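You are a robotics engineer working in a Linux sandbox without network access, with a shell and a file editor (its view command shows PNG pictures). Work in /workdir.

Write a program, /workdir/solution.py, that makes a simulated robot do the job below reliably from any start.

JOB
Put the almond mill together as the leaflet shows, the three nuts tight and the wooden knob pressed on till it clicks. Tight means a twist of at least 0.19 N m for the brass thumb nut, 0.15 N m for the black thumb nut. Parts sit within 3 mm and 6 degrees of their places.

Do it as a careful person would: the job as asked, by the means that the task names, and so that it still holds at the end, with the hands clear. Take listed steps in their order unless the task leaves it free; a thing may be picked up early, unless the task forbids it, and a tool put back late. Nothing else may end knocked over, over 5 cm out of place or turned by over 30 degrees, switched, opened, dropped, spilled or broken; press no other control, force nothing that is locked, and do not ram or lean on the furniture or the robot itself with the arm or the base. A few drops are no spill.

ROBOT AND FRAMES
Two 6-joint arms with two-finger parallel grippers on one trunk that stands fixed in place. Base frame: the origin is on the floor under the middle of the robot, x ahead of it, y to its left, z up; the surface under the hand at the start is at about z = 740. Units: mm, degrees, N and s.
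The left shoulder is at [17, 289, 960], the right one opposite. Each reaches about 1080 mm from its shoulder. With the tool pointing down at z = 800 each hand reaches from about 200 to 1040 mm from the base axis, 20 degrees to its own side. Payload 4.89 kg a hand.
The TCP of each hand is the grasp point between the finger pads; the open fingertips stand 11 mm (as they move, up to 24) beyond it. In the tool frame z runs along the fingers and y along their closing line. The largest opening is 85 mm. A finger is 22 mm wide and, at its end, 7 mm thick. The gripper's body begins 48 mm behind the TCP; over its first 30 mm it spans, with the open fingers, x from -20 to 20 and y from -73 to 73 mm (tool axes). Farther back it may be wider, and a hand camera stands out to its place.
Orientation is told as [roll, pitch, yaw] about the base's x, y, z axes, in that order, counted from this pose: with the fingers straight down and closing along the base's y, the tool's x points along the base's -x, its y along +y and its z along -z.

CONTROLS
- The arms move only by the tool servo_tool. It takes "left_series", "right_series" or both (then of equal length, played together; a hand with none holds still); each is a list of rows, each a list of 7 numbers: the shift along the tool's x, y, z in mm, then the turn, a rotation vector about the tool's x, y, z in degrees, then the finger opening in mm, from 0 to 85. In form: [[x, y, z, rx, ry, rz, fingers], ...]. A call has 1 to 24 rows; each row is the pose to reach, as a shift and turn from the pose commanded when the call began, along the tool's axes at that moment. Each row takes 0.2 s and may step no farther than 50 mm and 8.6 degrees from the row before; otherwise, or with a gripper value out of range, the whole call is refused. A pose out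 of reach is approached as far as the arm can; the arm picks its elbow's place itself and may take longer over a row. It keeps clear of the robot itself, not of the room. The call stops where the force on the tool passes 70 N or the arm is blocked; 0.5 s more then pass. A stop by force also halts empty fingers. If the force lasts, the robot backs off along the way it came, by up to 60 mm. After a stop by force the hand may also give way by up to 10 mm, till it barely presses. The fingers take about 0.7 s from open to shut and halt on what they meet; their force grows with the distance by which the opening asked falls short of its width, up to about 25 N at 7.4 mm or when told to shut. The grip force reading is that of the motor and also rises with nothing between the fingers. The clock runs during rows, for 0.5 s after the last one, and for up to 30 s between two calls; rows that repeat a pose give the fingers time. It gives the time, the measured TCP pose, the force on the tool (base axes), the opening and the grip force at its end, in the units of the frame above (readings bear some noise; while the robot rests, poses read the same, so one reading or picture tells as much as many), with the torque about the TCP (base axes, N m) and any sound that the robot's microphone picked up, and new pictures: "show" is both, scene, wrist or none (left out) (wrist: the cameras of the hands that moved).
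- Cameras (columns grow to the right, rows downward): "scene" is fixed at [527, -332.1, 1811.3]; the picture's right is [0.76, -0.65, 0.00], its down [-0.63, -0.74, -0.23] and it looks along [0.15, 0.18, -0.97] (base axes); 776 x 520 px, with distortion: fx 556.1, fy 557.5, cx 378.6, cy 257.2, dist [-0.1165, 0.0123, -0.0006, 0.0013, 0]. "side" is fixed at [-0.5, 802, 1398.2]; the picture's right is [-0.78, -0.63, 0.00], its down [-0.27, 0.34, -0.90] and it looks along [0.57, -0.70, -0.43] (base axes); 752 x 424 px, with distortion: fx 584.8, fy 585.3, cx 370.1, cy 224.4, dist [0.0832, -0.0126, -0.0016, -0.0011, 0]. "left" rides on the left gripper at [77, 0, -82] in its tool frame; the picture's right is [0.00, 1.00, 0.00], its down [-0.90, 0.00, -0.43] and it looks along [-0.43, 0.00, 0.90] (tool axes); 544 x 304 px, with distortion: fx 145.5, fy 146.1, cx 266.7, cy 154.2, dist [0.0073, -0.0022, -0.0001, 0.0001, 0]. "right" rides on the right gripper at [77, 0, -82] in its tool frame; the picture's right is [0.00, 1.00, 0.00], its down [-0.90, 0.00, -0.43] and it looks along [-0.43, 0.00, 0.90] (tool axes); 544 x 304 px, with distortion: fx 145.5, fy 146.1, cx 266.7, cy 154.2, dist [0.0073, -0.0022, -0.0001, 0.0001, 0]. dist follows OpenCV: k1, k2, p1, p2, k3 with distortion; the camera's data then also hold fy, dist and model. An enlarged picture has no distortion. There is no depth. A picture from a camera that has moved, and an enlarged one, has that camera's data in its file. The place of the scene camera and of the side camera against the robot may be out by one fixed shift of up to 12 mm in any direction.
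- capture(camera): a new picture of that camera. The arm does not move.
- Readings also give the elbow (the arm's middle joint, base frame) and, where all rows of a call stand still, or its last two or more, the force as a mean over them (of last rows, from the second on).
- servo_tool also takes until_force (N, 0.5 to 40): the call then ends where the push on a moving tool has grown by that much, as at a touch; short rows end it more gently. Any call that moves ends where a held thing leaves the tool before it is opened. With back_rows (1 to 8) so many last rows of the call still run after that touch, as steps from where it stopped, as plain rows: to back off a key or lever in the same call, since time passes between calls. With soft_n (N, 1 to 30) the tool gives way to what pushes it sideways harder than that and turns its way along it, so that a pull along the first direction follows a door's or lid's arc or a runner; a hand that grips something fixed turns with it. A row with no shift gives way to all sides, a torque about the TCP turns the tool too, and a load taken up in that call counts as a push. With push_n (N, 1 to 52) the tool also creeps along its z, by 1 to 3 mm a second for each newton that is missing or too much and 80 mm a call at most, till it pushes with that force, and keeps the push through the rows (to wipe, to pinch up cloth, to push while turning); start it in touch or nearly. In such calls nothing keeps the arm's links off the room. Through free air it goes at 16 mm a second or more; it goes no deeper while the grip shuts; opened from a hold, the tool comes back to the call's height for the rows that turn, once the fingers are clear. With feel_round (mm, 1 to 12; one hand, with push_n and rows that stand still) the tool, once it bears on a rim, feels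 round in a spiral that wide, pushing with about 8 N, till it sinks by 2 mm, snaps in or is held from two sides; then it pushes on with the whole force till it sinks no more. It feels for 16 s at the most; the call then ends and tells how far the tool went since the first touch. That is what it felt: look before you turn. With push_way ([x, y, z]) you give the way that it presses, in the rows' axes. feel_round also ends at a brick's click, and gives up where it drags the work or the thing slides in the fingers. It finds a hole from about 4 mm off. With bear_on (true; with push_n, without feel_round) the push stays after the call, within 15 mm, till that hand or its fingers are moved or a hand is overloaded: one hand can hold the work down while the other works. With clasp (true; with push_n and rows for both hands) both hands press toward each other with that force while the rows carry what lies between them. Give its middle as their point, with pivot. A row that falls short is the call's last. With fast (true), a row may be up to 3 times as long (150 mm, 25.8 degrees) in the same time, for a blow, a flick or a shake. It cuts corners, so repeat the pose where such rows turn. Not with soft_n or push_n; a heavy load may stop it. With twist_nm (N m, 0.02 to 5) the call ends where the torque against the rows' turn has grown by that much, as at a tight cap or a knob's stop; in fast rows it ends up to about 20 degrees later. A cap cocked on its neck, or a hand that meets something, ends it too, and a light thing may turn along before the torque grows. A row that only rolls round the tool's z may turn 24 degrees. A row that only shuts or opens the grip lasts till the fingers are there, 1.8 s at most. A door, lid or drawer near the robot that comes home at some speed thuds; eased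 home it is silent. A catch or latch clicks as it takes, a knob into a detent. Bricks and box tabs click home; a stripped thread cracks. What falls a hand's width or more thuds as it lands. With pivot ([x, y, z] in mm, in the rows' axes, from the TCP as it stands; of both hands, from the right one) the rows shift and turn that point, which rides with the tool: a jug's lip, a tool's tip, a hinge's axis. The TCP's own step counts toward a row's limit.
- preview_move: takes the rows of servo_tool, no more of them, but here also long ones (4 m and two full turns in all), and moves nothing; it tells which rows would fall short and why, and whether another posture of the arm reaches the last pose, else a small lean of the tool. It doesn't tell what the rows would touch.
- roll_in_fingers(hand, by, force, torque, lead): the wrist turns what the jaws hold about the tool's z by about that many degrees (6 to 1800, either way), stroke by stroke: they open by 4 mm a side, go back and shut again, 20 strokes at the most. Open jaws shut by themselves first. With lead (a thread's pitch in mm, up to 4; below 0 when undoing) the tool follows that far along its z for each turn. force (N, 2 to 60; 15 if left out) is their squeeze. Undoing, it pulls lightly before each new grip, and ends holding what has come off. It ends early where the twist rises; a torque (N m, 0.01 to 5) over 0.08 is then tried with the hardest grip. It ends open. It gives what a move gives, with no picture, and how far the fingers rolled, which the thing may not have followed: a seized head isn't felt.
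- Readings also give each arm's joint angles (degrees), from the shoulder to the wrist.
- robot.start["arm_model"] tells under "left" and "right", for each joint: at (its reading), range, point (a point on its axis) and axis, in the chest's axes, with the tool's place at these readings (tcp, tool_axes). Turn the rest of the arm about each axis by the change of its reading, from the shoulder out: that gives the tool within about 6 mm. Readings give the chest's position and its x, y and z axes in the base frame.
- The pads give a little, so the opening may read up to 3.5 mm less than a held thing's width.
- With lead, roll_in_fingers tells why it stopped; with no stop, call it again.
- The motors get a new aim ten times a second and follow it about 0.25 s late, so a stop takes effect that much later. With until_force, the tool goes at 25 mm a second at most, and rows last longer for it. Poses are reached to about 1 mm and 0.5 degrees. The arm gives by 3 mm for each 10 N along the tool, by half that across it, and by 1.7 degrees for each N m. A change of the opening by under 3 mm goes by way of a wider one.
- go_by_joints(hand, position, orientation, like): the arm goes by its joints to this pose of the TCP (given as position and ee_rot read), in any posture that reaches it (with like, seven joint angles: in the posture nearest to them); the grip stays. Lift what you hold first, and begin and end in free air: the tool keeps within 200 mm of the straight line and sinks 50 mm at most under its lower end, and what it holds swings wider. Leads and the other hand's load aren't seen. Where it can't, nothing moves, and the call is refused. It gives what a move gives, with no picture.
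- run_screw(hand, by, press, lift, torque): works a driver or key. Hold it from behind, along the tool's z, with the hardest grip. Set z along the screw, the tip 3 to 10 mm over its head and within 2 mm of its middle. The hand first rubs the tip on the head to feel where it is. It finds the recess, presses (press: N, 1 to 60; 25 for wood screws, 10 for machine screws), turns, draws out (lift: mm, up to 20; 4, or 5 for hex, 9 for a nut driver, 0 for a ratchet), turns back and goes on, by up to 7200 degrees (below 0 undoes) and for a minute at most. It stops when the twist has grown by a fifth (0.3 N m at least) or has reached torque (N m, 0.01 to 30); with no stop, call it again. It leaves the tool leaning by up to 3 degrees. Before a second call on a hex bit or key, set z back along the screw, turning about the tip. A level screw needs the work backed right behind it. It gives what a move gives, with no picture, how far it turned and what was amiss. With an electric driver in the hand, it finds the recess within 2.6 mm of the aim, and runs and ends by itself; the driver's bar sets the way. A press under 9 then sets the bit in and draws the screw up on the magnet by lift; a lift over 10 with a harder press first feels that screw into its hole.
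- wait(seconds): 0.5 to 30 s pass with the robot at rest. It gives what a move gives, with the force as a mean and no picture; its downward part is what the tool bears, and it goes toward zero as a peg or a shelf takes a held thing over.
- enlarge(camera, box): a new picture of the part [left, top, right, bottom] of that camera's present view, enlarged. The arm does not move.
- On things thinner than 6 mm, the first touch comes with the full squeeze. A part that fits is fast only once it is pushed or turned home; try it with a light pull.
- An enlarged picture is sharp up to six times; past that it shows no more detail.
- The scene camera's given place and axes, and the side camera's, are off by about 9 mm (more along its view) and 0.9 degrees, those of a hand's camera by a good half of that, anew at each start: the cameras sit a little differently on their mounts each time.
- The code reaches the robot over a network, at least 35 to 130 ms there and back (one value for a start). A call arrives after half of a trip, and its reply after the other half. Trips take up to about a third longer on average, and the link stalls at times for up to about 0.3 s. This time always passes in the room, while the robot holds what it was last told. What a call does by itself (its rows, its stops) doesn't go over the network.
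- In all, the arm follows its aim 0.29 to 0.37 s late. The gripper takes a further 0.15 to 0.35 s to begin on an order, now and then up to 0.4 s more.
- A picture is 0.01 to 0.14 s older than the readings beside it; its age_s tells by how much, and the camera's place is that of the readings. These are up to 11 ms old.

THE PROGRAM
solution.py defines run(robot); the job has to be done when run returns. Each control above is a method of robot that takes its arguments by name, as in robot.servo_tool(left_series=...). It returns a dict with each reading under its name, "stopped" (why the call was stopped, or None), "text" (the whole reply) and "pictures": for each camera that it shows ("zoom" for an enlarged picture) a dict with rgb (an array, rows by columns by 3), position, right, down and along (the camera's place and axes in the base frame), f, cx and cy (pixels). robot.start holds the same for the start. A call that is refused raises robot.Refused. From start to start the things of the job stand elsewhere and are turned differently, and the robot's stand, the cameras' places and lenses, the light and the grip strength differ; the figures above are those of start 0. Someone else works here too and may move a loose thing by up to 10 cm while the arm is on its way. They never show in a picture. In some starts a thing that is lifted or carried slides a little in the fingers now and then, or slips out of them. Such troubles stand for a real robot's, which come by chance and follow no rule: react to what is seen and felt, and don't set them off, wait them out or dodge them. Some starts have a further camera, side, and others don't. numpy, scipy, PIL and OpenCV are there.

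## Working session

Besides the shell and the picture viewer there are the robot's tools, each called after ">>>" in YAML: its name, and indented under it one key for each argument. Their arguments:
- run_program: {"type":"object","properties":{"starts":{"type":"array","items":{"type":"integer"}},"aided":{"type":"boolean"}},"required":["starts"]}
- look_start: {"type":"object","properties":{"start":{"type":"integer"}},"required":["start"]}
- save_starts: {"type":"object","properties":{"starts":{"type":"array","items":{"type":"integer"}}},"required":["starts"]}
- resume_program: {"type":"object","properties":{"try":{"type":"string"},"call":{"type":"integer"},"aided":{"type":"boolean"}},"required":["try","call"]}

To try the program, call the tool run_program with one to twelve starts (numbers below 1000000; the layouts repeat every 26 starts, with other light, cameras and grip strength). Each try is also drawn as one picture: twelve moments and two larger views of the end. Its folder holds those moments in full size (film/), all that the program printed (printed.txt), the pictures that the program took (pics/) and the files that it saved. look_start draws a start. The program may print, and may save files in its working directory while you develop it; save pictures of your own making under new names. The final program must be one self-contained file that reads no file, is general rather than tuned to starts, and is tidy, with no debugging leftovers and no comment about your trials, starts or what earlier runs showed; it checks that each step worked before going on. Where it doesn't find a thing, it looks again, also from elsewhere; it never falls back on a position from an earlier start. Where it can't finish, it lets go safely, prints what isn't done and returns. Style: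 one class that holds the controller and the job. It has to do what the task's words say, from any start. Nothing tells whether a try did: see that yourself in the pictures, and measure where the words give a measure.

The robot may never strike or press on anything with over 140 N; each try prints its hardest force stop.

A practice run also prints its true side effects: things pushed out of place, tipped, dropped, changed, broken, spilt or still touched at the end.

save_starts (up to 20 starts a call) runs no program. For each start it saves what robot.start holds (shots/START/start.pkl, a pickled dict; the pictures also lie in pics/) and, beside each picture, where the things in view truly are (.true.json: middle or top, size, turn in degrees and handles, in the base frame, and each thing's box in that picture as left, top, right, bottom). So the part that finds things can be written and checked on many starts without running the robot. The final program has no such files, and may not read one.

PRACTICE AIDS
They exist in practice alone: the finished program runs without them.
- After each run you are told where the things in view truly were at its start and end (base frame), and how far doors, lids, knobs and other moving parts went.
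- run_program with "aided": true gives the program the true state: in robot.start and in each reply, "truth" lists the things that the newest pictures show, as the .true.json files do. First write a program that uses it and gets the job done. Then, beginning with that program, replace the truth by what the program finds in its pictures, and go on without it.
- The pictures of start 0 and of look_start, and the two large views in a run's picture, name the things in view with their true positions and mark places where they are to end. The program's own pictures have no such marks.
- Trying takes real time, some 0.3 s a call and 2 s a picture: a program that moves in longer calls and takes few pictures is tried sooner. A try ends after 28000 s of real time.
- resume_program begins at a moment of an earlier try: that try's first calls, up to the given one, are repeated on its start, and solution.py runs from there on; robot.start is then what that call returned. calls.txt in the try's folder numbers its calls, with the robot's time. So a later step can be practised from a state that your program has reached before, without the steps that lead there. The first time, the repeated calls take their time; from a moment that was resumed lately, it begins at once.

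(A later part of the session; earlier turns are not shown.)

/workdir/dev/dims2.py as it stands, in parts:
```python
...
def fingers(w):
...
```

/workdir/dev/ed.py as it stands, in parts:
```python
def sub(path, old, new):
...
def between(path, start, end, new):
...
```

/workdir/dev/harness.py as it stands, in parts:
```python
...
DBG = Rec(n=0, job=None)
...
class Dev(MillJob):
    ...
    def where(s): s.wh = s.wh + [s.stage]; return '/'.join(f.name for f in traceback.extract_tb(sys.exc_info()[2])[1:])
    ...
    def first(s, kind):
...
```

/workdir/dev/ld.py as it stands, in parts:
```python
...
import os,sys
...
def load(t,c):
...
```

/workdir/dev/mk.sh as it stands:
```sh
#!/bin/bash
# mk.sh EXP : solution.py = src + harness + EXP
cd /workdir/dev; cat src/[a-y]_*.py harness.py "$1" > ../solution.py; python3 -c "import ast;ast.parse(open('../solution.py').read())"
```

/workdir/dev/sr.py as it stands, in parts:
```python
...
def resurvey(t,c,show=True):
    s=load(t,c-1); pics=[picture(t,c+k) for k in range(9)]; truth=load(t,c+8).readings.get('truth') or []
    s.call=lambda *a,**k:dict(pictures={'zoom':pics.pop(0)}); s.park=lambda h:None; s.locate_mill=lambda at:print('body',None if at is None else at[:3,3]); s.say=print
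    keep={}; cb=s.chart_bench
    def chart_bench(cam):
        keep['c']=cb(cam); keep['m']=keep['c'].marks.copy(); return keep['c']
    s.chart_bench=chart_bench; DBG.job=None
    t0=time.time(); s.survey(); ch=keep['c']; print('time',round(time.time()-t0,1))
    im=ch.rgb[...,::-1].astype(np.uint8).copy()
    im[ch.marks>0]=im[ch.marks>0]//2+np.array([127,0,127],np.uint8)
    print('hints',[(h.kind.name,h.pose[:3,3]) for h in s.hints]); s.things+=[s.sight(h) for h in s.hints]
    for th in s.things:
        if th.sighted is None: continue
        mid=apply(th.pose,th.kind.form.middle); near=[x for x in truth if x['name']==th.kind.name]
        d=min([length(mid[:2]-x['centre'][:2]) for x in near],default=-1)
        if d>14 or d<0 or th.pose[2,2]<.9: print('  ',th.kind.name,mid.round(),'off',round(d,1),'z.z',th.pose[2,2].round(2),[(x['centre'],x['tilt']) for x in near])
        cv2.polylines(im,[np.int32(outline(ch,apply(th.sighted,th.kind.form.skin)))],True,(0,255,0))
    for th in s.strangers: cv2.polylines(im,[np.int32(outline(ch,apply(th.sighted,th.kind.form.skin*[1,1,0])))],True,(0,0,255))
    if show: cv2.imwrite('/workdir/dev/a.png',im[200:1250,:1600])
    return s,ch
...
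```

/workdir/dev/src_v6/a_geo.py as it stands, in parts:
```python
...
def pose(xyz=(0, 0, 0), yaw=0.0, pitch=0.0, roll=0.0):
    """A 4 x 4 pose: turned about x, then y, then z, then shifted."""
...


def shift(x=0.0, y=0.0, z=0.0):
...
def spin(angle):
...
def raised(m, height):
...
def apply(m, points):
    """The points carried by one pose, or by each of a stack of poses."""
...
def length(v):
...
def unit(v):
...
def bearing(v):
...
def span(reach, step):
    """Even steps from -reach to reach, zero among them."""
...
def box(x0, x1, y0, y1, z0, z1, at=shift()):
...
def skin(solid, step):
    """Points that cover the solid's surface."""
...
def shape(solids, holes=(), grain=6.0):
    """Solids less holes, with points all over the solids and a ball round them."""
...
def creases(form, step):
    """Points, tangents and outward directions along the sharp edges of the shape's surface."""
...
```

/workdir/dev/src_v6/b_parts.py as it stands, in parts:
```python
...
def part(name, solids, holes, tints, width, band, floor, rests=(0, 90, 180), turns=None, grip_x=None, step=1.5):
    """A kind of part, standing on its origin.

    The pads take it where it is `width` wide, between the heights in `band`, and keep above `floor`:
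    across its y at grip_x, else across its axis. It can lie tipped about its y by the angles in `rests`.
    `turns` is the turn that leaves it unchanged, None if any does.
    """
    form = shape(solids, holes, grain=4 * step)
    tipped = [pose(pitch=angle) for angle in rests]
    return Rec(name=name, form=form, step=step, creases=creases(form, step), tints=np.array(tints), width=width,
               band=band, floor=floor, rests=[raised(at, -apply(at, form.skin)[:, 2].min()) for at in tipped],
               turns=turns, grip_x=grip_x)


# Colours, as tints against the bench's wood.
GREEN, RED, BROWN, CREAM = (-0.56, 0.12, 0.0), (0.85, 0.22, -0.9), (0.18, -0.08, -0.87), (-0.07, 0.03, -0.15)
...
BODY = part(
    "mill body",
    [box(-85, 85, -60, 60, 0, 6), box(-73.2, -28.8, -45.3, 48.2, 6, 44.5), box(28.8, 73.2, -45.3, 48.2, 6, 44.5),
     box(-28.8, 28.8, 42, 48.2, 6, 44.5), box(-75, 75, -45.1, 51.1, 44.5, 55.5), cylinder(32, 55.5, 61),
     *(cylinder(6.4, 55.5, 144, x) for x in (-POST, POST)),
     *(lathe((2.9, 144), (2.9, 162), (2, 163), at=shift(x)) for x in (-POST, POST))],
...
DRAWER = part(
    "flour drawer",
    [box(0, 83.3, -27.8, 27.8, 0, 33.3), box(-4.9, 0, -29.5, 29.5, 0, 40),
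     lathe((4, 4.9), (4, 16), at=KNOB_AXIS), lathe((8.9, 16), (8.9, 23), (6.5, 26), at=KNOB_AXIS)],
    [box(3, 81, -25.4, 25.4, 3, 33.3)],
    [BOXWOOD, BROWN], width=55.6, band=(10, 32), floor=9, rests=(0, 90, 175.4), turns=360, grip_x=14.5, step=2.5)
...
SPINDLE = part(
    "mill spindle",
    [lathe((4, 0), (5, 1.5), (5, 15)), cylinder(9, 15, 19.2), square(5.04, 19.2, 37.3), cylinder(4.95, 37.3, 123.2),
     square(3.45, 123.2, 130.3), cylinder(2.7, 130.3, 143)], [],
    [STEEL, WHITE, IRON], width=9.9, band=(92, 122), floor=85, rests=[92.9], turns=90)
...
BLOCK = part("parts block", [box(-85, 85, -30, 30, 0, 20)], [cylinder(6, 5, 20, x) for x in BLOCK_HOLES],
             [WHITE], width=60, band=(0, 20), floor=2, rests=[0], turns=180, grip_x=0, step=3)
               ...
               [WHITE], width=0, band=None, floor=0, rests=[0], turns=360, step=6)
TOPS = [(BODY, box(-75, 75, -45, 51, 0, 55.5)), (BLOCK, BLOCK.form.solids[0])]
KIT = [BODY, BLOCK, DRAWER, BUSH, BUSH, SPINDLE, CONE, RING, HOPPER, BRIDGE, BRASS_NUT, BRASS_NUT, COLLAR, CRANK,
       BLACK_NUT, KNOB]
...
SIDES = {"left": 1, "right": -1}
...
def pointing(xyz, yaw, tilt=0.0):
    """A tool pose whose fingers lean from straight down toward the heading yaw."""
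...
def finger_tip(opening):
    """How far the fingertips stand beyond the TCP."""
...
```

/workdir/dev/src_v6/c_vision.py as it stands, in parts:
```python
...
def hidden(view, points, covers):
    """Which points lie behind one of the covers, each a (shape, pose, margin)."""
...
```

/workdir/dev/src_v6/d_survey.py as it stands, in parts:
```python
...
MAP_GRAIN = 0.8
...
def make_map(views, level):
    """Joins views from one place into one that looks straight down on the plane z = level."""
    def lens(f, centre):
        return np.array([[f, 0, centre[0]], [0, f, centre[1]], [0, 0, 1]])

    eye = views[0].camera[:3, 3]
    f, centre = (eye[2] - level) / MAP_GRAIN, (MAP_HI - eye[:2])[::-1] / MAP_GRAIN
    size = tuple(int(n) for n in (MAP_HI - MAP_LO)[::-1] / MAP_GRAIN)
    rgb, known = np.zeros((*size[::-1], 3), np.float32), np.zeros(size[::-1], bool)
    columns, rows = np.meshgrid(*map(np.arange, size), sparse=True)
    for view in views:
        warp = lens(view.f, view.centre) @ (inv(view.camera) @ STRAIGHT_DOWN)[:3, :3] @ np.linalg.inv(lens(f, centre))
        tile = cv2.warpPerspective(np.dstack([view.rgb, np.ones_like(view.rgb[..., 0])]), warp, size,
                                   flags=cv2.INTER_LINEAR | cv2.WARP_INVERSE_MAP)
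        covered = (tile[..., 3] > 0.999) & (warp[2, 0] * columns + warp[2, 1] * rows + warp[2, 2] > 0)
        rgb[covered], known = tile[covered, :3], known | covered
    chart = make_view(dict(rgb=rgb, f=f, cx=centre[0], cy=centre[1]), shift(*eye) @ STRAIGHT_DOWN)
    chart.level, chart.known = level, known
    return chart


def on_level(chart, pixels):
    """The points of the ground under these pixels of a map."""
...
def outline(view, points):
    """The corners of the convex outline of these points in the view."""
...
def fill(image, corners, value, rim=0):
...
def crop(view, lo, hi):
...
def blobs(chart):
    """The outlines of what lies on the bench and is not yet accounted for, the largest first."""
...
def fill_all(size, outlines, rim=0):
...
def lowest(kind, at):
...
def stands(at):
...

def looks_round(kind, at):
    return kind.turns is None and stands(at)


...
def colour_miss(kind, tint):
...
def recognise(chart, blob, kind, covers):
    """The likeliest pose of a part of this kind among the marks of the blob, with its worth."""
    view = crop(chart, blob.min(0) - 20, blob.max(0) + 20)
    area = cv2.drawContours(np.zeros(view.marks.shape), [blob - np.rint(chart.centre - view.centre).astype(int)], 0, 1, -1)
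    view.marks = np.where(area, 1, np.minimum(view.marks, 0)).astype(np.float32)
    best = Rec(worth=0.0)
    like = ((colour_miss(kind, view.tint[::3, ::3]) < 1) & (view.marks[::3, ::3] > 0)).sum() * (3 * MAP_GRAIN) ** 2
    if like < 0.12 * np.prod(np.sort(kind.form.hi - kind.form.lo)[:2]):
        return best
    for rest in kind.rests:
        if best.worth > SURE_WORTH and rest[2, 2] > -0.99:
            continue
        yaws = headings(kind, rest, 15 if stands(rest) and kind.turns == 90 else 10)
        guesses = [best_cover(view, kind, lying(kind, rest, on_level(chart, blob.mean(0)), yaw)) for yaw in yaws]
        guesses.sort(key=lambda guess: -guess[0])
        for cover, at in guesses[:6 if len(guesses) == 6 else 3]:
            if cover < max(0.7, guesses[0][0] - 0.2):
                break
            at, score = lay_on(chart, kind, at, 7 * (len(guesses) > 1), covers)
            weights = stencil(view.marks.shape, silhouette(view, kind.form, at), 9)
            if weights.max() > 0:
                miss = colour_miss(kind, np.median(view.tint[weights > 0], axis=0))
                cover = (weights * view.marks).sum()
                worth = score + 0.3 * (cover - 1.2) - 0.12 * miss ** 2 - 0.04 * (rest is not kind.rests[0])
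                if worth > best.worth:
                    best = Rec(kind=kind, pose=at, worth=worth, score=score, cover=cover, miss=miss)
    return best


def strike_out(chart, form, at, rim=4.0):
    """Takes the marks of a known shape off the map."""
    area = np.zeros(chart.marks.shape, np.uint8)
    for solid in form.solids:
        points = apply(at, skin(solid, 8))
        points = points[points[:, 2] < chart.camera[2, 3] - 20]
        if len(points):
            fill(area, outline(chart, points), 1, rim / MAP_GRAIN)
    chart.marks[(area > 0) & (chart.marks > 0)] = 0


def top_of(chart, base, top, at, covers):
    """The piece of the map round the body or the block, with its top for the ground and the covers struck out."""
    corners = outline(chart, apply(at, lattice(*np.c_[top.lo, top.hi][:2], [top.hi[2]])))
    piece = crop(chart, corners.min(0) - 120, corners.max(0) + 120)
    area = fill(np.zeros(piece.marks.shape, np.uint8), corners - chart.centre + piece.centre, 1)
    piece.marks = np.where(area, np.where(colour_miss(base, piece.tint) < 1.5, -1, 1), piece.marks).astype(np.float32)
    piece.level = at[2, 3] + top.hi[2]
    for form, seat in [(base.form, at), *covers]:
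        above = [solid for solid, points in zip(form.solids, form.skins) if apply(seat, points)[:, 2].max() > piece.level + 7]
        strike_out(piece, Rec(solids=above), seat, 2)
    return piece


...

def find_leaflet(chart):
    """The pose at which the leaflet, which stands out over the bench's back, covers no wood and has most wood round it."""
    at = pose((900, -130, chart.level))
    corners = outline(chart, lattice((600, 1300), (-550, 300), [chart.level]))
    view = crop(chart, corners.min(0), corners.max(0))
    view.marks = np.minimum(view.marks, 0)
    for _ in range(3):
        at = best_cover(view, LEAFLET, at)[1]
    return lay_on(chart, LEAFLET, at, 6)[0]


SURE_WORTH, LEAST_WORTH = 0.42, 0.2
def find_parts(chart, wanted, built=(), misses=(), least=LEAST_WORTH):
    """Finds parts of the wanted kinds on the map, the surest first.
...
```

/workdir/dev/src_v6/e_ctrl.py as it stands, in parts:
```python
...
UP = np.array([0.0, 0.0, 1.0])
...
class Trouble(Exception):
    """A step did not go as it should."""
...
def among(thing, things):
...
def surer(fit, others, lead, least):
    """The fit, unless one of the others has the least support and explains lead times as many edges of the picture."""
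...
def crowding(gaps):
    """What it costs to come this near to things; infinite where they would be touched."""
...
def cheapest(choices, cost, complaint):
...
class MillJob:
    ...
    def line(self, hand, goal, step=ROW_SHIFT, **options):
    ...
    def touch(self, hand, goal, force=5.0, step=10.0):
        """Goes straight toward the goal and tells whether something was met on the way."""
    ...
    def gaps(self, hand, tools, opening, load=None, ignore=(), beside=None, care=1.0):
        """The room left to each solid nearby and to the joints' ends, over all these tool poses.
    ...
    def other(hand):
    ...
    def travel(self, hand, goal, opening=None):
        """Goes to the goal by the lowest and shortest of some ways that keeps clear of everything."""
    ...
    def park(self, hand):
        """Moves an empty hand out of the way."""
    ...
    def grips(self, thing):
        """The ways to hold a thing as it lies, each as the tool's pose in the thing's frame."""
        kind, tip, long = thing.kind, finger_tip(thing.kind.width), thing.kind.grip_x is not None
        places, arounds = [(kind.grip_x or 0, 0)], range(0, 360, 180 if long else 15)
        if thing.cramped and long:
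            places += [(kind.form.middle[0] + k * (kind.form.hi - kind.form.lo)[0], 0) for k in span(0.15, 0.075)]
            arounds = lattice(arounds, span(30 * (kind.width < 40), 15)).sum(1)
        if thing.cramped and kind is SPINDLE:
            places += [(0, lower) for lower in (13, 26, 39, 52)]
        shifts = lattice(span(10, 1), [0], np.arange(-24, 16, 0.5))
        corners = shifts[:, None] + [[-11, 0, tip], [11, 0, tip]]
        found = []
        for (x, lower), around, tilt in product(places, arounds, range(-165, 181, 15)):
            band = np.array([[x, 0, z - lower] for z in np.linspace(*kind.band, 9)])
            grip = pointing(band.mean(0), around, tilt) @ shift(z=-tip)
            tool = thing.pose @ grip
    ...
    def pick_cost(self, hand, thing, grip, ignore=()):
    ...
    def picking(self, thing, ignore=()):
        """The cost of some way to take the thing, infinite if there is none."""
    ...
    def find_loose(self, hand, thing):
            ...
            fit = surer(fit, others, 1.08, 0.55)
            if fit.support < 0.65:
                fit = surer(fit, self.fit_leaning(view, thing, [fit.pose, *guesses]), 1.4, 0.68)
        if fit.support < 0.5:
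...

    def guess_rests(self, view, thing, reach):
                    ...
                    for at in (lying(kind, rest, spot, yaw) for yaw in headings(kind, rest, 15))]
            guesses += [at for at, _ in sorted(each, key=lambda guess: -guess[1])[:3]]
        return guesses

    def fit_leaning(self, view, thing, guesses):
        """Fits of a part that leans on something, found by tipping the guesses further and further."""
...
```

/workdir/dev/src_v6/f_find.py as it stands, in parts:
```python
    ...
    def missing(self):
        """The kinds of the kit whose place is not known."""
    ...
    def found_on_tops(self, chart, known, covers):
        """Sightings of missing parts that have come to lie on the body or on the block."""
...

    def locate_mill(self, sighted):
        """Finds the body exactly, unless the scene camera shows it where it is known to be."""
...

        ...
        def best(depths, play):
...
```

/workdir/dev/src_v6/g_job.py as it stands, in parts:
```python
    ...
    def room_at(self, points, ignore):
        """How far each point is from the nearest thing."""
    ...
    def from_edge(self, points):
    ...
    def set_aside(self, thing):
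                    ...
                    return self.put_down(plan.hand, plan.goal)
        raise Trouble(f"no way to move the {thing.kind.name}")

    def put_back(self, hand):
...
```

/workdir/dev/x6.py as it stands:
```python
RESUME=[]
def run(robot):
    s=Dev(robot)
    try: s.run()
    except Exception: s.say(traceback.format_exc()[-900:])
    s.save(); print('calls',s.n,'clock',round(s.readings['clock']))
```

View /workdir/dev/a.png

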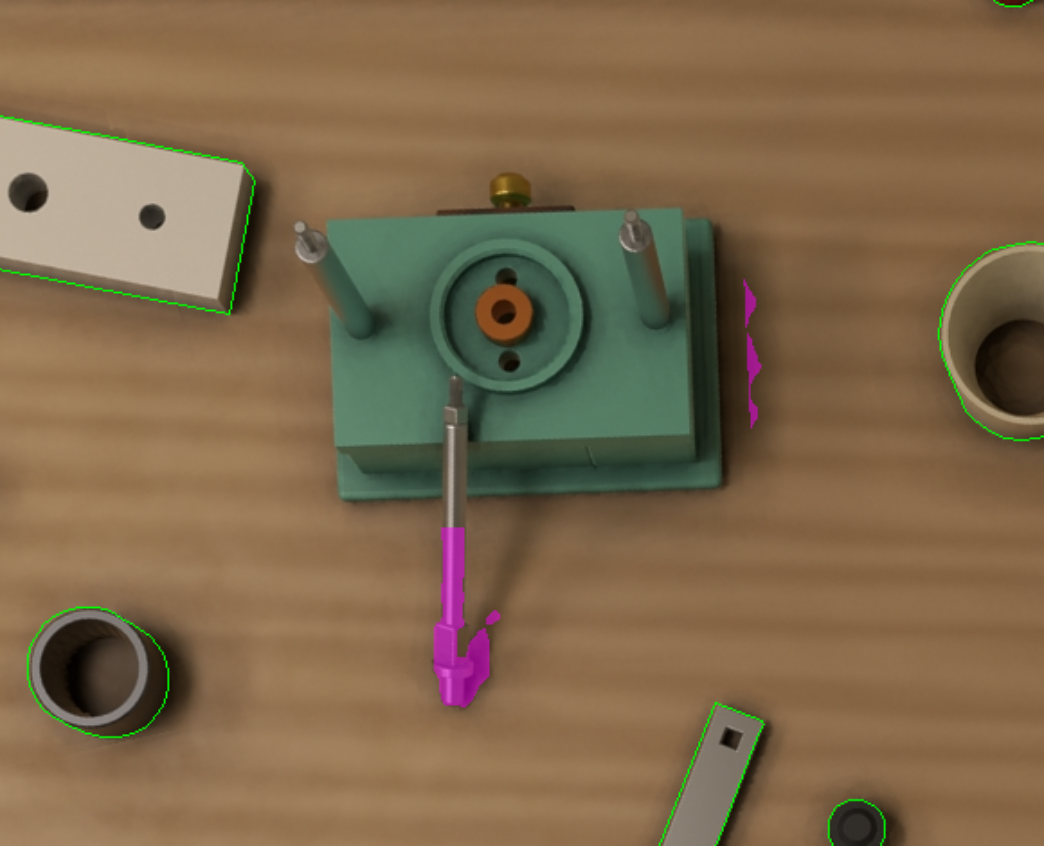

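```bash
cd /workdir/dev; cat ed.py; cat > /tmp/e.py <<'E'
from ed import *
sub(D,'''    chart.level, chart.known = level, known
''','''    chart.level, chart.ledge, chart.known = level, 0.0, known
''')
sub(D,'''def looks_round(kind, at):''','''def leans(kind, at):
    """Whether a part at this pose needs something to lean on."""
    return all(length(np.cross(*([np.hypot(*m[2, :2]), m[2, 2], 0] for m in (at, rest)))) > 0.1 for rest in kind.rests)


def ways_to_lie(kind, ledge):
    """The poses in which a part can lie on the bench or, if there is a ledge this high, on that or against it."""
    long = ledge and kind.form.radius > 50
    tipped = [pose(pitch=angle) @ rest for rest in kind.rests for angle in (18, -18, 36, -36, 54, -54) if long]
    return [raised(at, ledge) for at in kind.rests] + [raised(at, -lowest(kind, at)) for at in tipped]


def looks_round(kind, at):''')
sub(D,'''    for rest in kind.rests:
        if best.worth > SURE''','''    for rank, rest in enumerate(ways_to_lie(kind, chart.ledge)):
        if best.worth > SURE''')
sub(D,'0.04 * (rest is not kind.rests[0])','0.04 * (rank > 0)')
sub(D,'''with its top for the ground and the covers struck out."""''','''with its top as a ledge and the covers struck out."""''')
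sub(D,'corners.min(0) - 120, corners.max(0) + 120','corners.min(0) - 180, corners.max(0) + 180')
sub(D,'''    piece.level = at[2, 3] + top.hi[2]
''','''    piece.ledge, above_top = top.hi[2], at[2, 3] + top.hi[2] + 7
''')
sub(D,'> piece.level + 7]','> above_top]')
E
python3 /tmp/e.py; ./mk.sh x6.py; export OMP_NUM_THREADS=1; python3 sr.py 030_start94 153;  python3 sr.py 030_start94 210; python3 - <<'E'
exec(open('/workdir/dev/ld.py').read())
print([t for t in load('030_start94',161).readings['truth'] if 'spindle' in t['name']])
print([(k.name,round(k.form.radius)) for k in KIT])
E
```

```text
def sub(path, old, new):
    s = open(path).read()
    assert s.count(old) == 1, (path, old, s.count(old))
    open(path, 'w').write(s.replace(old, new))
def between(path, start, end, new):
    s = open(path).read()
    a = s.index(start); b = s.index(end, a) if end else len(s)
    open(path, 'w').write(s[:a] + new + s[b:])
A,B,C,D,E,F,G=('/workdir/dev/src/'+n+'.py' for n in 'a_geo b_parts c_vision d_survey e_ctrl f_find g_job'.split());H='/workdir/dev/harness.py'
survey ['mill spindle'] []
body [685.68 -58.47 740.09]
time 16.8
hints []
   parts block [755. 151. 750.] off -1 z.z 1.0 []
survey ['mill spindle'] []
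body [685.41 -58.3  740.09]
time 20.9
hints []
   parts block [755. 152. 750.] off -1 z.z 1.0 []
[{'name': 'mill spindle', 'centre': [595.0, -32.0, 779.0], 'size': [18.0, 18.0, 143.0], 'yaw': -113.0, 'tilt': 60, 'foot_top_z': [733.0, 825.0]}]
[('mill body', 132), ('parts block', 91), ('flour drawer', 64), ('bronze bush', 15), ('bronze bush', 15), ('mill spindle', 72), ('grinding cone', 19), ('grinding ring', 30), ('mill hopper', 47), ('mill bridge', 77), ('brass thumb nut', 14), ('brass thumb nut', 14), ('red collar', 15), ('mill crank', 53), ('black thumb nut', 14), ('wooden knob', 23)]Traceback (most recent call last):
  File "/tmp/e.py", line 1, in <module>
    from ed import *
ModuleNotFoundError: No module named 'ed'
```

```bash
cd /workdir/dev; export PYTHONPATH=/workdir/dev; python3 /tmp/e.py; ./mk.sh x6.py; export OMP_NUM_THREADS=1; sed -i "s/print('hints',\[(h.kind.name,h.pose\[:3,3\]) for h in s.hints\])/print('hints',[(h.kind.name,apply(h.pose,h.kind.form.middle),h.pose[:3,2]) for h in s.hints])/" sr.py; python3 sr.py 030_start94 153;  python3 sr.py 030_start94 210
```

```text
Traceback (most recent call last):
  File "/workdir/dev/sr.py", line 2, in <module>
    exec(open('/workdir/dev/ld.py').read())
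    ~~~~^^^^^^^^^^^^^^^^^^^^^^^^^^^^^^^^^^^
  File "<string>", line 3, in <module>
  File "<string>", line 7, in <module>
ModuleNotFoundError: No module named 'cv2'
Traceback (most recent call last):
  File "/workdir/dev/sr.py", line 2, in <module>
    exec(open('/workdir/dev/ld.py').read())
    ~~~~^^^^^^^^^^^^^^^^^^^^^^^^^^^^^^^^^^^
  File "<string>", line 3, in <module>
  File "<string>", line 7, in <module>
ModuleNotFoundError: No module named 'cv2'
```

```bash
cd /workdir/dev; grep -c ways_to_lie src/d_survey.py; export OMP_NUM_THREADS=1; python3 sr.py 030_start94 153;  python3 sr.py 030_start94 210
```

```text
2
survey ['mill spindle'] []
body [685.68 -58.47 740.09]
time 19.0
hints []
   parts block [755. 151. 750.] off -1 z.z 1.0 []
survey ['mill spindle'] []
body [685.41 -58.3  740.09]
time 22.8
hints []
   parts block [755. 152. 750.] off -1 z.z 1.0 []
```

```bash
cd /workdir/dev; export OMP_NUM_THREADS=1; cat > t11.py <<'E'
"t11.py TRY FIRSTCALL: debug of found_on_tops"
__name__='x'
exec(open('/workdir/dev/sr.py').read())
_t=top_of;P=[]
def top_of(*a):
    p=_t(*a);P.append((p,p.marks.copy()));return p
_l=lay_on
def lay_on(chart,kind,at,*a):
    r=_l(chart,kind,at,*a)
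    if P: print('   lay',kind.name,apply(r[0],kind.form.middle).round(),r[0][:3,2].round(2),round(r[1],2))
    return r
_r=recognise
def recognise(*a):
    r=_r(*a)
    if P: print('rec',a[1].mean(0).round(),{k:np.round(v,2) for k,v in vars(r).items() if k not in('kind','pose')})
    return r
s,ch=resurvey(sys.argv[1],int(sys.argv[2]))
ims=[]
for p,m in P:
    im=p.rgb[...,::-1].astype(np.uint8).copy();im[m>0]=im[m>0]//2+np.array([127,0,127],np.uint8);im[m==0]//=2;ims.append(cv2.resize(im,(640,int(640*im.shape[0]/im.shape[1]))))
h=max(i.shape[0] for i in ims);cv2.imwrite('a.png',np.hstack([np.pad(i,((0,h-i.shape[0]),(0,0),(0,0))) for i in ims]))
E
python3 t11.py 030_start94 153
```

```text
   lay mill spindle [575. -34. 786.] [ 0.77  0.09 -0.63] 0.22
   lay mill spindle [552. -39. 801.] [ 0.52  0.16 -0.84] 0.19
rec [254. 423.] {'worth': np.float64(0.05), 'score': np.float64(0.22), 'cover': np.float32(0.84), 'miss': np.float64(0.38)}
rec [255. 295.] {'worth': np.float64(0.0)}
rec [524. 453.] {'worth': np.float64(0.0)}
survey ['mill spindle'] []
body [685.68 -58.47 740.09]
time 18.3
hints []
   parts block [755. 151. 750.] off -1 z.z 1.0 []
```

View /workdir/dev/a.png

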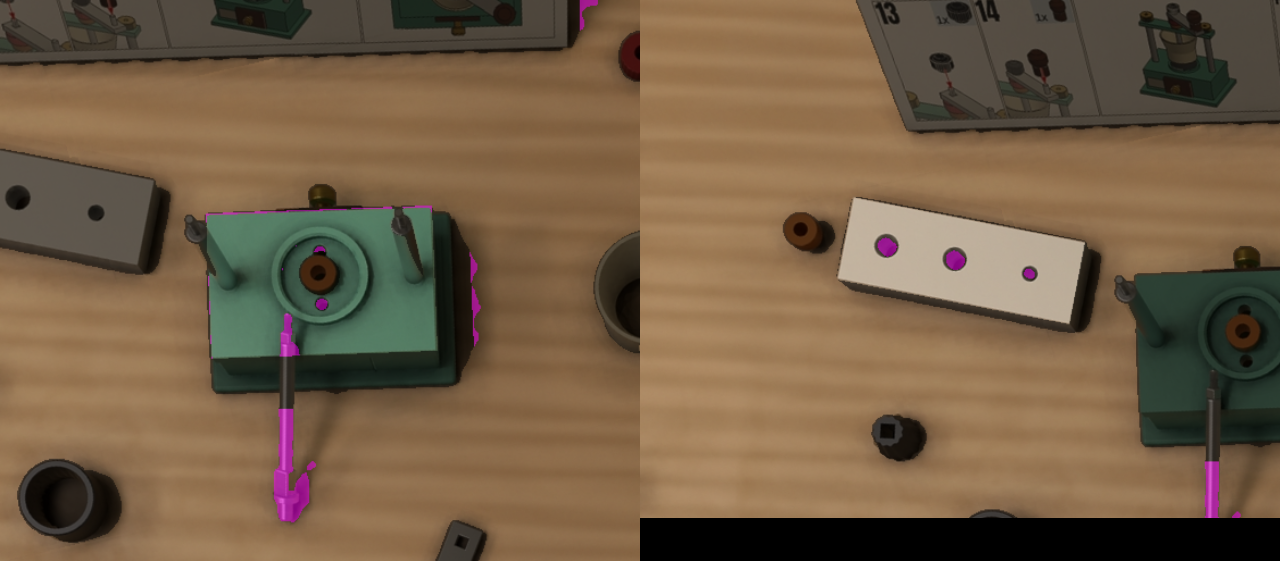

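```bash
cd /workdir/dev; export OMP_NUM_THREADS=1; python3 - <<'E'
from ed import *
between(D,'def top_of(','def find_leaflet','''def shaded(chart):
    """Which pixels of the map may be wood, in the light or in a shadow."""
    return (length(chart.tint[..., :2]) < 0.15) & (chart.tint[..., 2] > -0.9)


def top_of(chart, base, top, at, covers):
    """The piece of the map round the body or the block, with its top as a ledge and the covers struck out."""
    corners = outline(chart, apply(at, base.form.skin[base.form.skin[:, 2] <= top]))
    piece = crop(chart, corners.min(0) - 180, corners.max(0) + 180)
    corners += piece.centre - chart.centre
    within, near = (fill_all(piece.marks.shape, [corners], rim) > 0 for rim in (0, 14 / MAP_GRAIN))
    bare = (colour_miss(base, piece.tint) < 1.5) | (shaded(piece) & ~within)
    piece.marks, piece.ledge = np.where(near, np.where(bare, -1, 1), piece.marks).astype(np.float32), top
    posts = [solid for solid in base.form.solids if solid.hi[2] > top + 7]
    for form, seat in [(Rec(solids=posts), at), *covers]:
        strike_out(piece, form, seat, 2)
    return piece


def strangers(chart):
    """A box and its pose for each thing on the map that is not accounted for. A large one may be a leaflet."""
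    for blob in blobs(Rec(marks=chart.marks * ~shaded(chart))):
        middle, sides, angle = cv2.minAreaRect(on_level(chart, blob)[:, :2].astype(np.float32))
        x, y = np.array(sides) / 2
        if min(sides) > 10:
            height = 270 if min(sides) > 100 else 45 if min(sides) < 45 else 60
            yield box(-x, x, -y, y, 0, height), pose((*middle, chart.level), angle)


''')
sub(B,'TOPS = [(BODY, box(-75, 75, -45, 51, 0, 55.5)), (BLOCK, BLOCK.form.solids[0])]','TOPS = [(BODY, 55.5), (BLOCK, 20.0)]')
sub(D,'15 if stands(rest) and kind.turns == 90 else 10)','15 if stands(rest) and kind.turns == 90 else 5 if kind is SPINDLE else 10)')
E
./mk.sh x6.py; python3 t11.py 030_start94 153; grep -n "top_of\|found_on_tops\|TOPS" src/*.py *.py | grep -v t11
```

```text
   lay mill spindle [592. -37. 803.] [ 1.   -0.01 -0.05] 0.2
   lay mill spindle [590. -31. 767.] [ 0.93  0.04 -0.36] 0.2
   lay mill spindle [588. -29. 767.] [ 0.93 -0.01 -0.36] 0.2
   lay mill spindle [593. -23. 763.] [-0.96 -0.09  0.26] 0.21
   lay mill spindle [598. -30. 763.] [ 0.96 -0.06  0.26] 0.22
   lay mill spindle [576. -34. 786.] [ 0.77  0.09 -0.63] 0.22
   lay mill spindle [590. -27. 786.] [-0.78  0.07 -0.63] 0.22
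   lay mill spindle [575. -34. 786.] [ 0.77  0.09 -0.63] 0.22
   lay mill spindle [593. -33. 782.] [ 0.83 -0.12  0.55] 0.22
   lay mill spindle [576. -27. 782.] [-0.83 -0.13  0.55] 0.22
   lay mill spindle [593. -33. 782.] [ 0.83 -0.11  0.55] 0.21
   lay mill spindle [565. -41. 801.] [ 0.52  0.17 -0.84] 0.2
   lay mill spindle [552. -32. 801.] [ 0.51  0.2  -0.84] 0.2
   lay mill spindle [564. -41. 801.] [ 0.51  0.19 -0.84] 0.19
   lay mill spindle [577. -41. 798.] [ 0.62 -0.1   0.78] 0.19
   lay mill spindle [577. -41. 798.] [ 0.62 -0.1   0.78] 0.19
   lay mill spindle [564. -31. 798.] [-0.61 -0.16  0.78] 0.25
rec [254. 394.] {'worth': np.float64(0.11), 'score': np.float64(0.22), 'cover': np.float32(1.01), 'miss': np.float64(0.24)}
rec [402. 260.] {'worth': np.float64(0.0)}
   lay mill spindle [718.  52. 798.] [-0.62 -0.11  0.78] 0.36
   lay mill spindle [718.  50. 798.] [-0.61 -0.15  0.78] 0.35
rec [407. 271.] {'worth': np.float64(0.16), 'score': np.float64(0.36), 'cover': np.float32(0.76), 'miss': np.float64(0.51)}
rec [522. 463.] {'worth': np.float64(0.0)}
survey ['mill spindle'] []
body [685.68 -58.47 740.09]
time 20.5
hints [('mill spindle', array([593.1 , -33.21, 782.49]), array([ 0.83, -0.12,  0.55])), ('mill spindle', array([718.3 ,  51.96, 798.24]), array([-0.62, -0.11,  0.78]))]
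   parts block [755. 151. 750.] off -1 z.z 1.0 []
   mill spindle [594. -33. 782.] off 1.5 z.z 0.55 [([595.0, -32.0, 779.0], 60)]
   mill spindle [720.  51. 798.] off 150.4 z.z 0.78 [([595.0, -32.0, 779.0], 60)]
src/b_parts.py:82:TOPS = [(BODY, 55.5), (BLOCK, 20.0)]
src/d_survey.py:230:def top_of(chart, base, top, at, covers):
src/f_find.py:80:        self.hints = [make_thing(s.kind, s.pose) for s in self.found_on_tops(chart, found, covers)]
src/f_find.py:91:    def found_on_tops(self, chart, known, covers):
src/f_find.py:93:        for (base, top), thing in product(TOPS, known):
src/f_find.py:97:                yield from find_parts(top_of(chart, base, top, thing.pose, covers + others), wanted, (), self.misses, LEAST_WORTH / 2)
src/f_find.py:235:            for sighting in chain(find_parts(chart, self.missing()), self.found_on_tops(chart, list(self.things), [])):
```

View /workdir/dev/a.png

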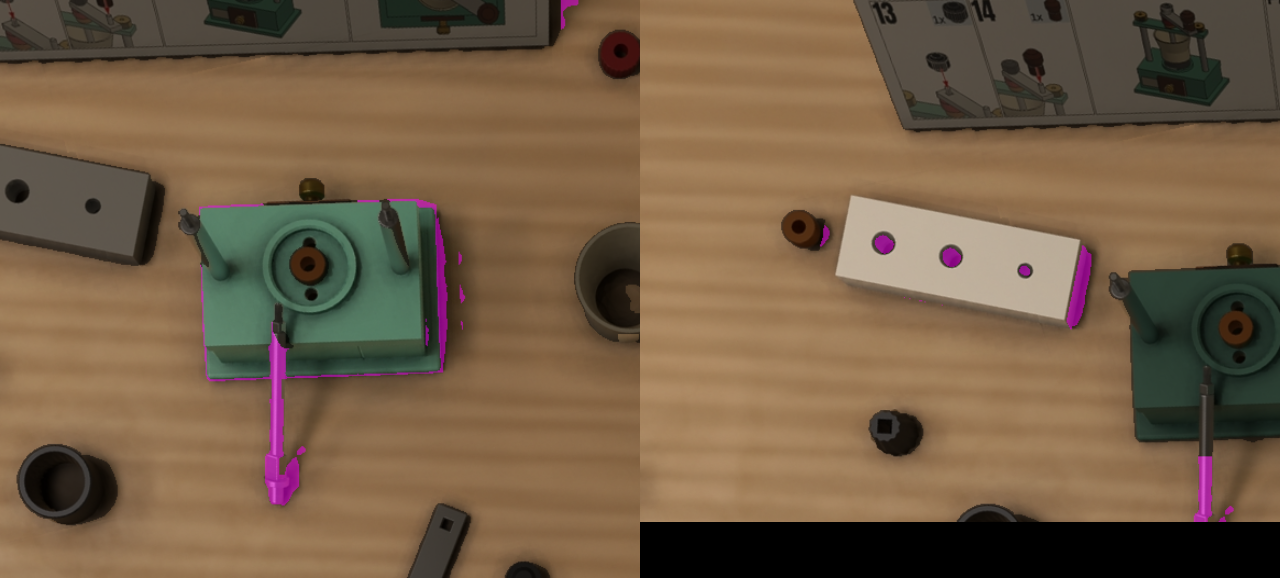

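```bash
cd /workdir/dev; export OMP_NUM_THREADS=1; python3 - <<'E'
from ed import *
between(D,'def strike_out(','def find_leaflet','''def strike_out(chart, form, at, rim=4.0, covers=()):
    """Takes the marks of a known shape off the map, as far as it is not behind the covers."""
    area = np.zeros(chart.marks.shape, np.uint8)
    for solid in form.solids:
        points = apply(at, skin(solid, 8))
        points = points[(points[:, 2] < chart.camera[2, 3] - 20) & ~hidden(chart, points, covers)]
        if len(points):
            fill(area, outline(chart, points), 1, rim / MAP_GRAIN)
    chart.marks[(area > 0) & (chart.marks > 0)] = 0


def top_of(chart, base, top, at, covers):
    """The piece of the map round the body or the block, marked by its colour, with its top for a ledge."""
    low = [points for points in base.form.skins if points[:, 2].max() < top + 7]
    corners = outline(chart, apply(at, np.vstack(low)))
    piece = crop(chart, corners.min(0) - 180, corners.max(0) + 180)
    area = fill_all(piece.marks.shape, [outline(piece, apply(at, points)) for points in low])
    piece.marks = np.where(area, np.where(colour_miss(base, piece.tint) < 1.5, -1, 1), piece.marks).astype(np.float32)
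    piece.ledge = top
    for form, seat in [(Rec(solids=base.form.solids[len(low):]), at), *covers]:
        strike_out(piece, form, seat, 2, [(base.form, at, -1.0)])
    marked = cv2.morphologyEx((piece.marks > 0).astype(np.uint8), cv2.MORPH_OPEN, np.ones((7, 7)))
    piece.marks[(cv2.morphologyEx(marked, cv2.MORPH_CLOSE, np.ones((25, 25))) > 0) & (piece.marks == 0)] = 1
    return piece


def strangers(chart):
    """A box and its pose for each thing on the map that is not accounted for. A large one may be a leaflet."""
    shadow = (length(chart.tint[..., :2]) < 0.15) & (chart.tint[..., 2] > -0.9)
    for blob in blobs(Rec(marks=chart.marks * ~shadow)):
        middle, sides, angle = cv2.minAreaRect(on_level(chart, blob)[:, :2].astype(np.float32))
        x, y = np.array(sides) / 2
        if min(sides) > 10:
            height = 270 if min(sides) > 100 else 45 if min(sides) < 45 else 60
            yield box(-x, x, -y, y, 0, height), pose((*middle, chart.level), angle)


''')
sub(D,'points = points[(points[:, 2] < chart.camera[2, 3] - 20) & ~hidden(chart, points, covers)]','points = points[points[:, 2] < chart.camera[2, 3] - 20]\n        points = points[~hidden(chart, points, covers)]')
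E
./mk.sh x6.py; python3 t11.py 030_start94 153 | grep -v "   lay"; python3 t11.py 030_start94 210 | grep -v "   lay"
```

```text
rec [254. 379.] {'worth': np.float64(0.16), 'score': np.float64(0.21), 'cover': np.float32(1.17), 'miss': np.float64(0.22)}
rec [522. 463.] {'worth': np.float64(0.0)}
rec [404. 268.] {'worth': np.float64(0.0)}
survey ['mill spindle'] []
body [685.68 -58.47 740.09]
time 20.2
hints [('mill spindle', array([593.2 , -32.92, 782.49]), array([ 0.83, -0.11,  0.55]))]
   parts block [755. 151. 750.] off -1 z.z 1.0 []
   mill spindle [594. -33. 782.] off 1.2 z.z 0.55 [([595.0, -32.0, 779.0], 60)]
rec [254. 379.] {'worth': np.float64(0.15), 'score': np.float64(0.22), 'cover': np.float32(1.14), 'miss': np.float64(0.23)}
rec [523. 464.] {'worth': np.float64(0.0)}
rec [406. 266.] {'worth': np.float64(0.0)}
survey ['mill spindle'] []
body [685.41 -58.3  740.09]
time 25.4
hints [('mill spindle', array([593.19, -33.13, 782.49]), array([ 0.83, -0.12,  0.55]))]
   parts block [755. 152. 750.] off -1 z.z 1.0 []
   mill spindle [594. -33. 782.] off 1.4 z.z 0.55 [([595.0, -32.0, 779.0], 60)]
```

View /workdir/dev/a.png

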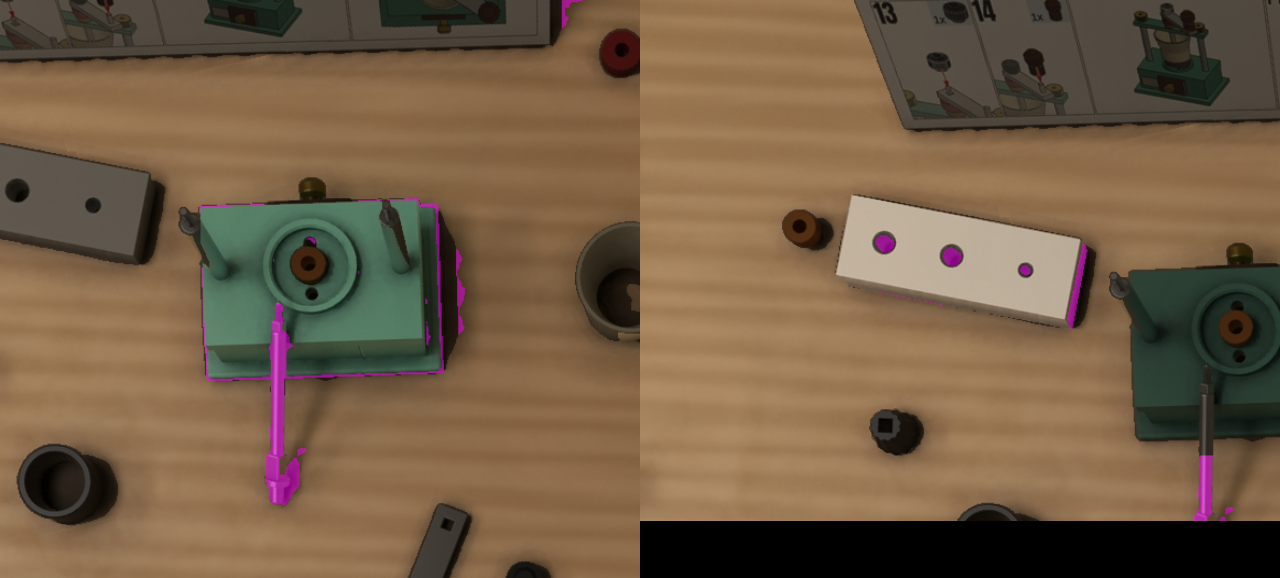

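```bash
cd /workdir/dev; export OMP_NUM_THREADS=1; python3 - <<'E'
from ed import *
between(B,'''    form = shape(solids, holes, grain=4 * step)''','# Colours','''    def on_ground(angles):
        return [raised(pose(pitch=a), -apply(pose(pitch=a), form.skin)[:, 2].min()) for a in angles]

    form = shape(solids, holes, grain=4 * step)
    leanings = [rest + lean for rest in rests for lean in (18, -18, 36, -36, 54, -54) if form.radius > 50]
    return Rec(name=name, form=form, step=step, creases=creases(form, step), tints=np.array(tints), width=width,
               band=band, floor=floor, rests=on_ground(rests), leanings=on_ground(leanings), turns=turns, grip_x=grip_x)


''')
sub(B,'''in `rests`.
    `turns`''','''in `rests`,
    and a long one can lean from there. `turns`''')
between(D,'def ways_to_lie','def looks_round','')
sub(D,'enumerate(ways_to_lie(kind, chart.ledge))','enumerate([raised(at, chart.ledge) for at in kind.rests] + kind.leanings * bool(chart.ledge))')
between(F,'    def found_on_tops','    def locate_mill','''    def found_on_tops(self, chart, known, covers):
        """Sightings of missing parts that lie on the body or the block or lean on it, the surest first."""
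        wanted, found = [kind for kind in self.missing() if not among(kind, (BODY, BLOCK))], []
        for (base, top), thing in product(TOPS, known):
            if thing.kind is base and wanted:
                piece = top_of(chart, base, top, thing.pose, covers + [(t.kind.form, t.pose) for t in known if t is not thing])
                found += find_parts(piece, wanted, (), self.misses, LEAST_WORTH / 3)
        return sorted(found, key=lambda s: -s.worth)

''')
sub(E,'''            if fit.support < 0.65:
                fit = surer(''','''            if leans(kind, fit.pose):
                fit = surer(fit, self.fit_leaning(view, thing, [fit.pose, *guesses]), 1.0, 0.5)
            elif fit.support < 0.65:
                fit = surer(''')
sub(E,'''        for rest in kind.rests:
            turns = span(0 if''','''        for rest in kind.rests + kind.leanings * leans(kind, thing.pose):
            turns = span(0 if''')
sub(E,'''            guesses += [at for at, _ in sorted(each, key=lambda guess: -guess[1])[:3]]
        return guesses
''','''            guesses += sorted(each, key=lambda guess: -guess[1])[:3]
        return [at for at, _ in sorted(guesses, key=lambda guess: -guess[1])[:12]]
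''')
sub(E,'''        if thing.cramped and kind is SPINDLE:
''','''        if thing.cramped and kind is DRAWER:
            places += [(x, -13) for x, _ in places]
        if thing.cramped and kind is SPINDLE:
''')
sub(G,'''        raise Trouble(f"no way to move the {thing.kind.name}")
''','''        self.shove(thing)

    def shove(self, thing):
        """Pushes a part that no grip can get at out into the open, with the shut fingers."""
        def cost(choice):
            hand, way, turn = choice
            swept, tool = np.vstack([points + k * way for k in (0.25, 0.5, 0.75, 1)]), behind(way, turn)
            if self.room_at(swept, [thing]).min() < min(room - 2.5, 4) or self.from_edge(swept).min() < 30:
                return np.inf
            return (crowding(self.gaps(hand, [raised(tool, h) for h in (0, 30, 60, 100)], 0, care=0.4))
                    + crowding(self.gaps(hand, [shift(*k * way) @ tool for k in span(0.5, 0.25) + 0.5], 0, ignore=[thing], care=0.4))
                    + max(0.0, 45 - self.room_at(points + way, [thing]).min()) / 4 + length(way) / 50)

        def behind(way, turn):
            back = np.min((points - middle) @ unit(way)) - 18
            return pointing([*(middle + back * unit(way))[:2], points[:, 2].min() + 2.5 + finger_tip(0)], bearing(way) + turn)

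        points, middle = apply(thing.pose, thing.kind.form.skin), apply(thing.pose, thing.kind.form.middle)
        room, along = self.room_at(points, [thing]).min(), bearing(thing.pose[:3, 2 * (thing.kind.grip_x is None)])
        ways = [spin(along + a)[:3, 0] * d for a in range(0, 360, 90 if thing.kind.leanings else 45) for d in (60, 110, 170)]
        hand, way, turn = cheapest(product(SIDES, ways, range(0, 360, 90)), cost, f"no way to move the {thing.kind.name}")
        self.park(self.other(hand))
        self.travel(hand, raised(behind(way, turn), 100), 0)
        if self.touch(hand, behind(way, turn), 5) or self.touch(hand, shift(*way) @ self.tool(hand), 6):
            self.exits[hand] = [self.tool(hand)[:3, 3] + 100 * UP]
            raise Trouble(f"the {thing.kind.name} does not slide")
        self.line(hand, shift(*-8 * unit(way)) @ self.tool(hand))
        self.line(hand, raised(self.tool(hand), 100))
        self.exits[hand] = []
        thing.pose, thing.cramped, thing.rough = shift(*way - 8 * unit(way)) @ thing.pose, False, True
''')
E
./mk.sh x6.py; cat > t12.py <<'E'
exec(open('/workdir/dev/ld.py').read())
s=load('030_start120',99);DBG.job=None
d=s.first(DRAWER);print(d.pose[:3,3],d.rough,d.cramped)
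d.cramped=False;print(s.picking(d));d.cramped=True;t=time.time();print(s.picking(d),time.time()-t)
for g in s.grips(d):
    for h in SIDES:
        c=s.pick_cost(h,d,g.at)
        if c<np.inf: print(h,round(g.cost,2),round(c,2),apply(g.at,[0,0,finger_tip(55.6)]),g.at[:3,2])
s.park=lambda h:0;s.travel=lambda h,g,o=None:print('travel',h,g[:3,3],g[:3,1]);s.touch=lambda h,g,*a:print('touch',g[:3,3]);s.line=lambda *a:0
t=time.time();s.shove(d);print(d.pose[:3,3],time.time()-t)
E
python3 t12.py
```

```text
[578.77 -10.01 740.11] False True
inf
1.0646657796584225 0.1864767074584961
left 0.11 1.06 [28.65  0.   22.  ] [ 0.  0. -1.]
right 0.11 1.06 [28.65  0.   22.  ] [ 0.  0. -1.]
left 0.11 1.06 [28.65  0.   22.  ] [ 0.  0. -1.]
right 0.11 1.06 [28.65  0.   22.  ] [ 0.  0. -1.]
left 0.39 1.17 [20.38  0.   22.  ] [ 0.  0. -1.]
right 0.39 1.17 [20.38  0.   22.  ] [ 0.  0. -1.]
left 0.39 1.17 [20.38  0.   22.  ] [ 0.  0. -1.]
right 0.39 1.17 [20.38  0.   22.  ] [ 0.  0. -1.]
left 0.39 1.06 [36.92  0.   22.  ] [ 0.  0. -1.]
right 0.39 1.06 [36.92  0.   22.  ] [ 0.  0. -1.]
left 0.39 1.06 [36.92  0.   22.  ] [ 0.  0. -1.]
right 0.39 1.06 [36.92  0.   22.  ] [ 0.  0. -1.]
left 0.58 1.73 [14.5  0.  22. ] [ 0.  0. -1.]
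right 0.58 1.73 [14.5  0.  22. ] [ 0.  0. -1.]
left 0.58 1.73 [14.5  0.  22. ] [ 0.  0. -1.]
right 0.58 1.73 [14.5  0.  22. ] [ 0.  0. -1.]
left 0.66 1.06 [45.19  0.   22.  ] [ 0.  0. -1.]
right 0.66 1.06 [45.19  0.   22.  ] [ 0.  0. -1.]
left 0.66 1.06 [45.19  0.   22.  ] [ 0.  0. -1.]
right 0.66 1.06 [45.19  0.   22.  ] [ 0.  0. -1.]
left 0.97 1.39 [20.01  0.   24.93] [-0.26  0.   -0.97]
right 0.97 1.39 [20.01  0.   24.93] [-0.26  0.   -0.97]
left 0.97 1.31 [37.29  0.   24.93] [ 0.26  0.   -0.97]
right 0.97 1.31 [37.29  0.   24.93] [ 0.26  0.   -0.97]
left 0.97 1.31 [37.29 -0.   24.93] [ 0.26 -0.   -0.97]
right 0.97 1.31 [37.29 -0.   24.93] [ 0.26 -0.   -0.97]
left 0.97 1.39 [20.01  0.   24.93] [-0.26  0.   -0.97]
right 0.97 1.39 [20.01  0.   24.93] [-0.26  0.   -0.97]
left 1.25 1.31 [28.28  0.   24.93] [-0.26  0.   -0.97]
right 1.25 1.31 [28.28  0.   24.93] [-0.26  0.   -0.97]
left 1.25 1.31 [28.28  0.   24.93] [-0.26  0.   -0.97]
right 1.25 1.31 [28.28  0.   24.93] [-0.26  0.   -0.97]
left 1.25 2.28 [11.73  0.   24.93] [-0.26  0.   -0.97]
right 1.25 2.28 [11.73  0.   24.93] [-0.26  0.   -0.97]
left 1.25 1.32 [29.02  0.   24.93] [ 0.26  0.   -0.97]
right 1.25 1.32 [29.02  0.   24.93] [ 0.26  0.   -0.97]
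left 1.25 1.32 [29.02 -0.   24.93] [ 0.26 -0.   -0.97]
right 1.25 1.32 [29.02 -0.   24.93] [ 0.26 -0.   -0.97]
left 1.25 2.28 [11.73  0.   24.93] [-0.26  0.   -0.97]
right 1.25 2.28 [11.73  0.   24.93] [-0.26  0.   -0.97]
left 1.25 1.31 [45.57  0.   24.93] [ 0.26  0.   -0.97]
right 1.25 1.31 [45.57  0.   24.93] [ 0.26  0.   -0.97]
left 1.25 1.31 [45.57 -0.   24.93] [ 0.26 -0.   -0.97]
right 1.25 1.31 [45.57 -0.   24.93] [ 0.26 -0.   -0.97]
left 1.44 1.64 [23.14  0.   24.93] [ 0.26  0.   -0.97]
right 1.44 1.64 [23.14  0.   24.93] [ 0.26  0.   -0.97]
left 1.44 1.64 [23.14 -0.   24.93] [ 0.26 -0.   -0.97]
right 1.44 1.64 [23.14 -0.   24.93] [ 0.26 -0.   -0.97]
left 1.52 1.31 [36.55  0.   24.93] [-0.26  0.   -0.97]
right 1.52 1.31 [36.55  0.   24.93] [-0.26  0.   -0.97]
left 1.52 1.31 [53.84  0.   24.93] [ 0.26  0.   -0.97]
right 1.52 1.31 [53.84  0.   24.93] [ 0.26  0.   -0.97]
left 1.52 1.31 [53.84 -0.   24.93] [ 0.26 -0.   -0.97]
right 1.52 1.31 [53.84 -0.   24.93] [ 0.26 -0.   -0.97]
left 1.52 1.31 [36.55  0.   24.93] [-0.26  0.   -0.97]
right 1.52 1.31 [36.55  0.   24.93] [-0.26  0.   -0.97]
left 1.52 1.79 [20.75  0.   24.93] [ 0.26  0.   -0.97]
right 1.52 1.79 [20.75  0.   24.93] [ 0.26  0.   -0.97]
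left 1.52 1.79 [20.75 -0.   24.93] [ 0.26 -0.   -0.97]
right 1.52 1.79 [20.75 -0.   24.93] [ 0.26 -0.   -0.97]
travel left [ 570.46 -110.97  867.19] [-1.    0.08  0.  ]
touch [ 570.46 -110.97  767.19]
touch [ 277.62  350.4  1062.  ]
[583.04  41.81 740.11] 0.7696394920349121
```

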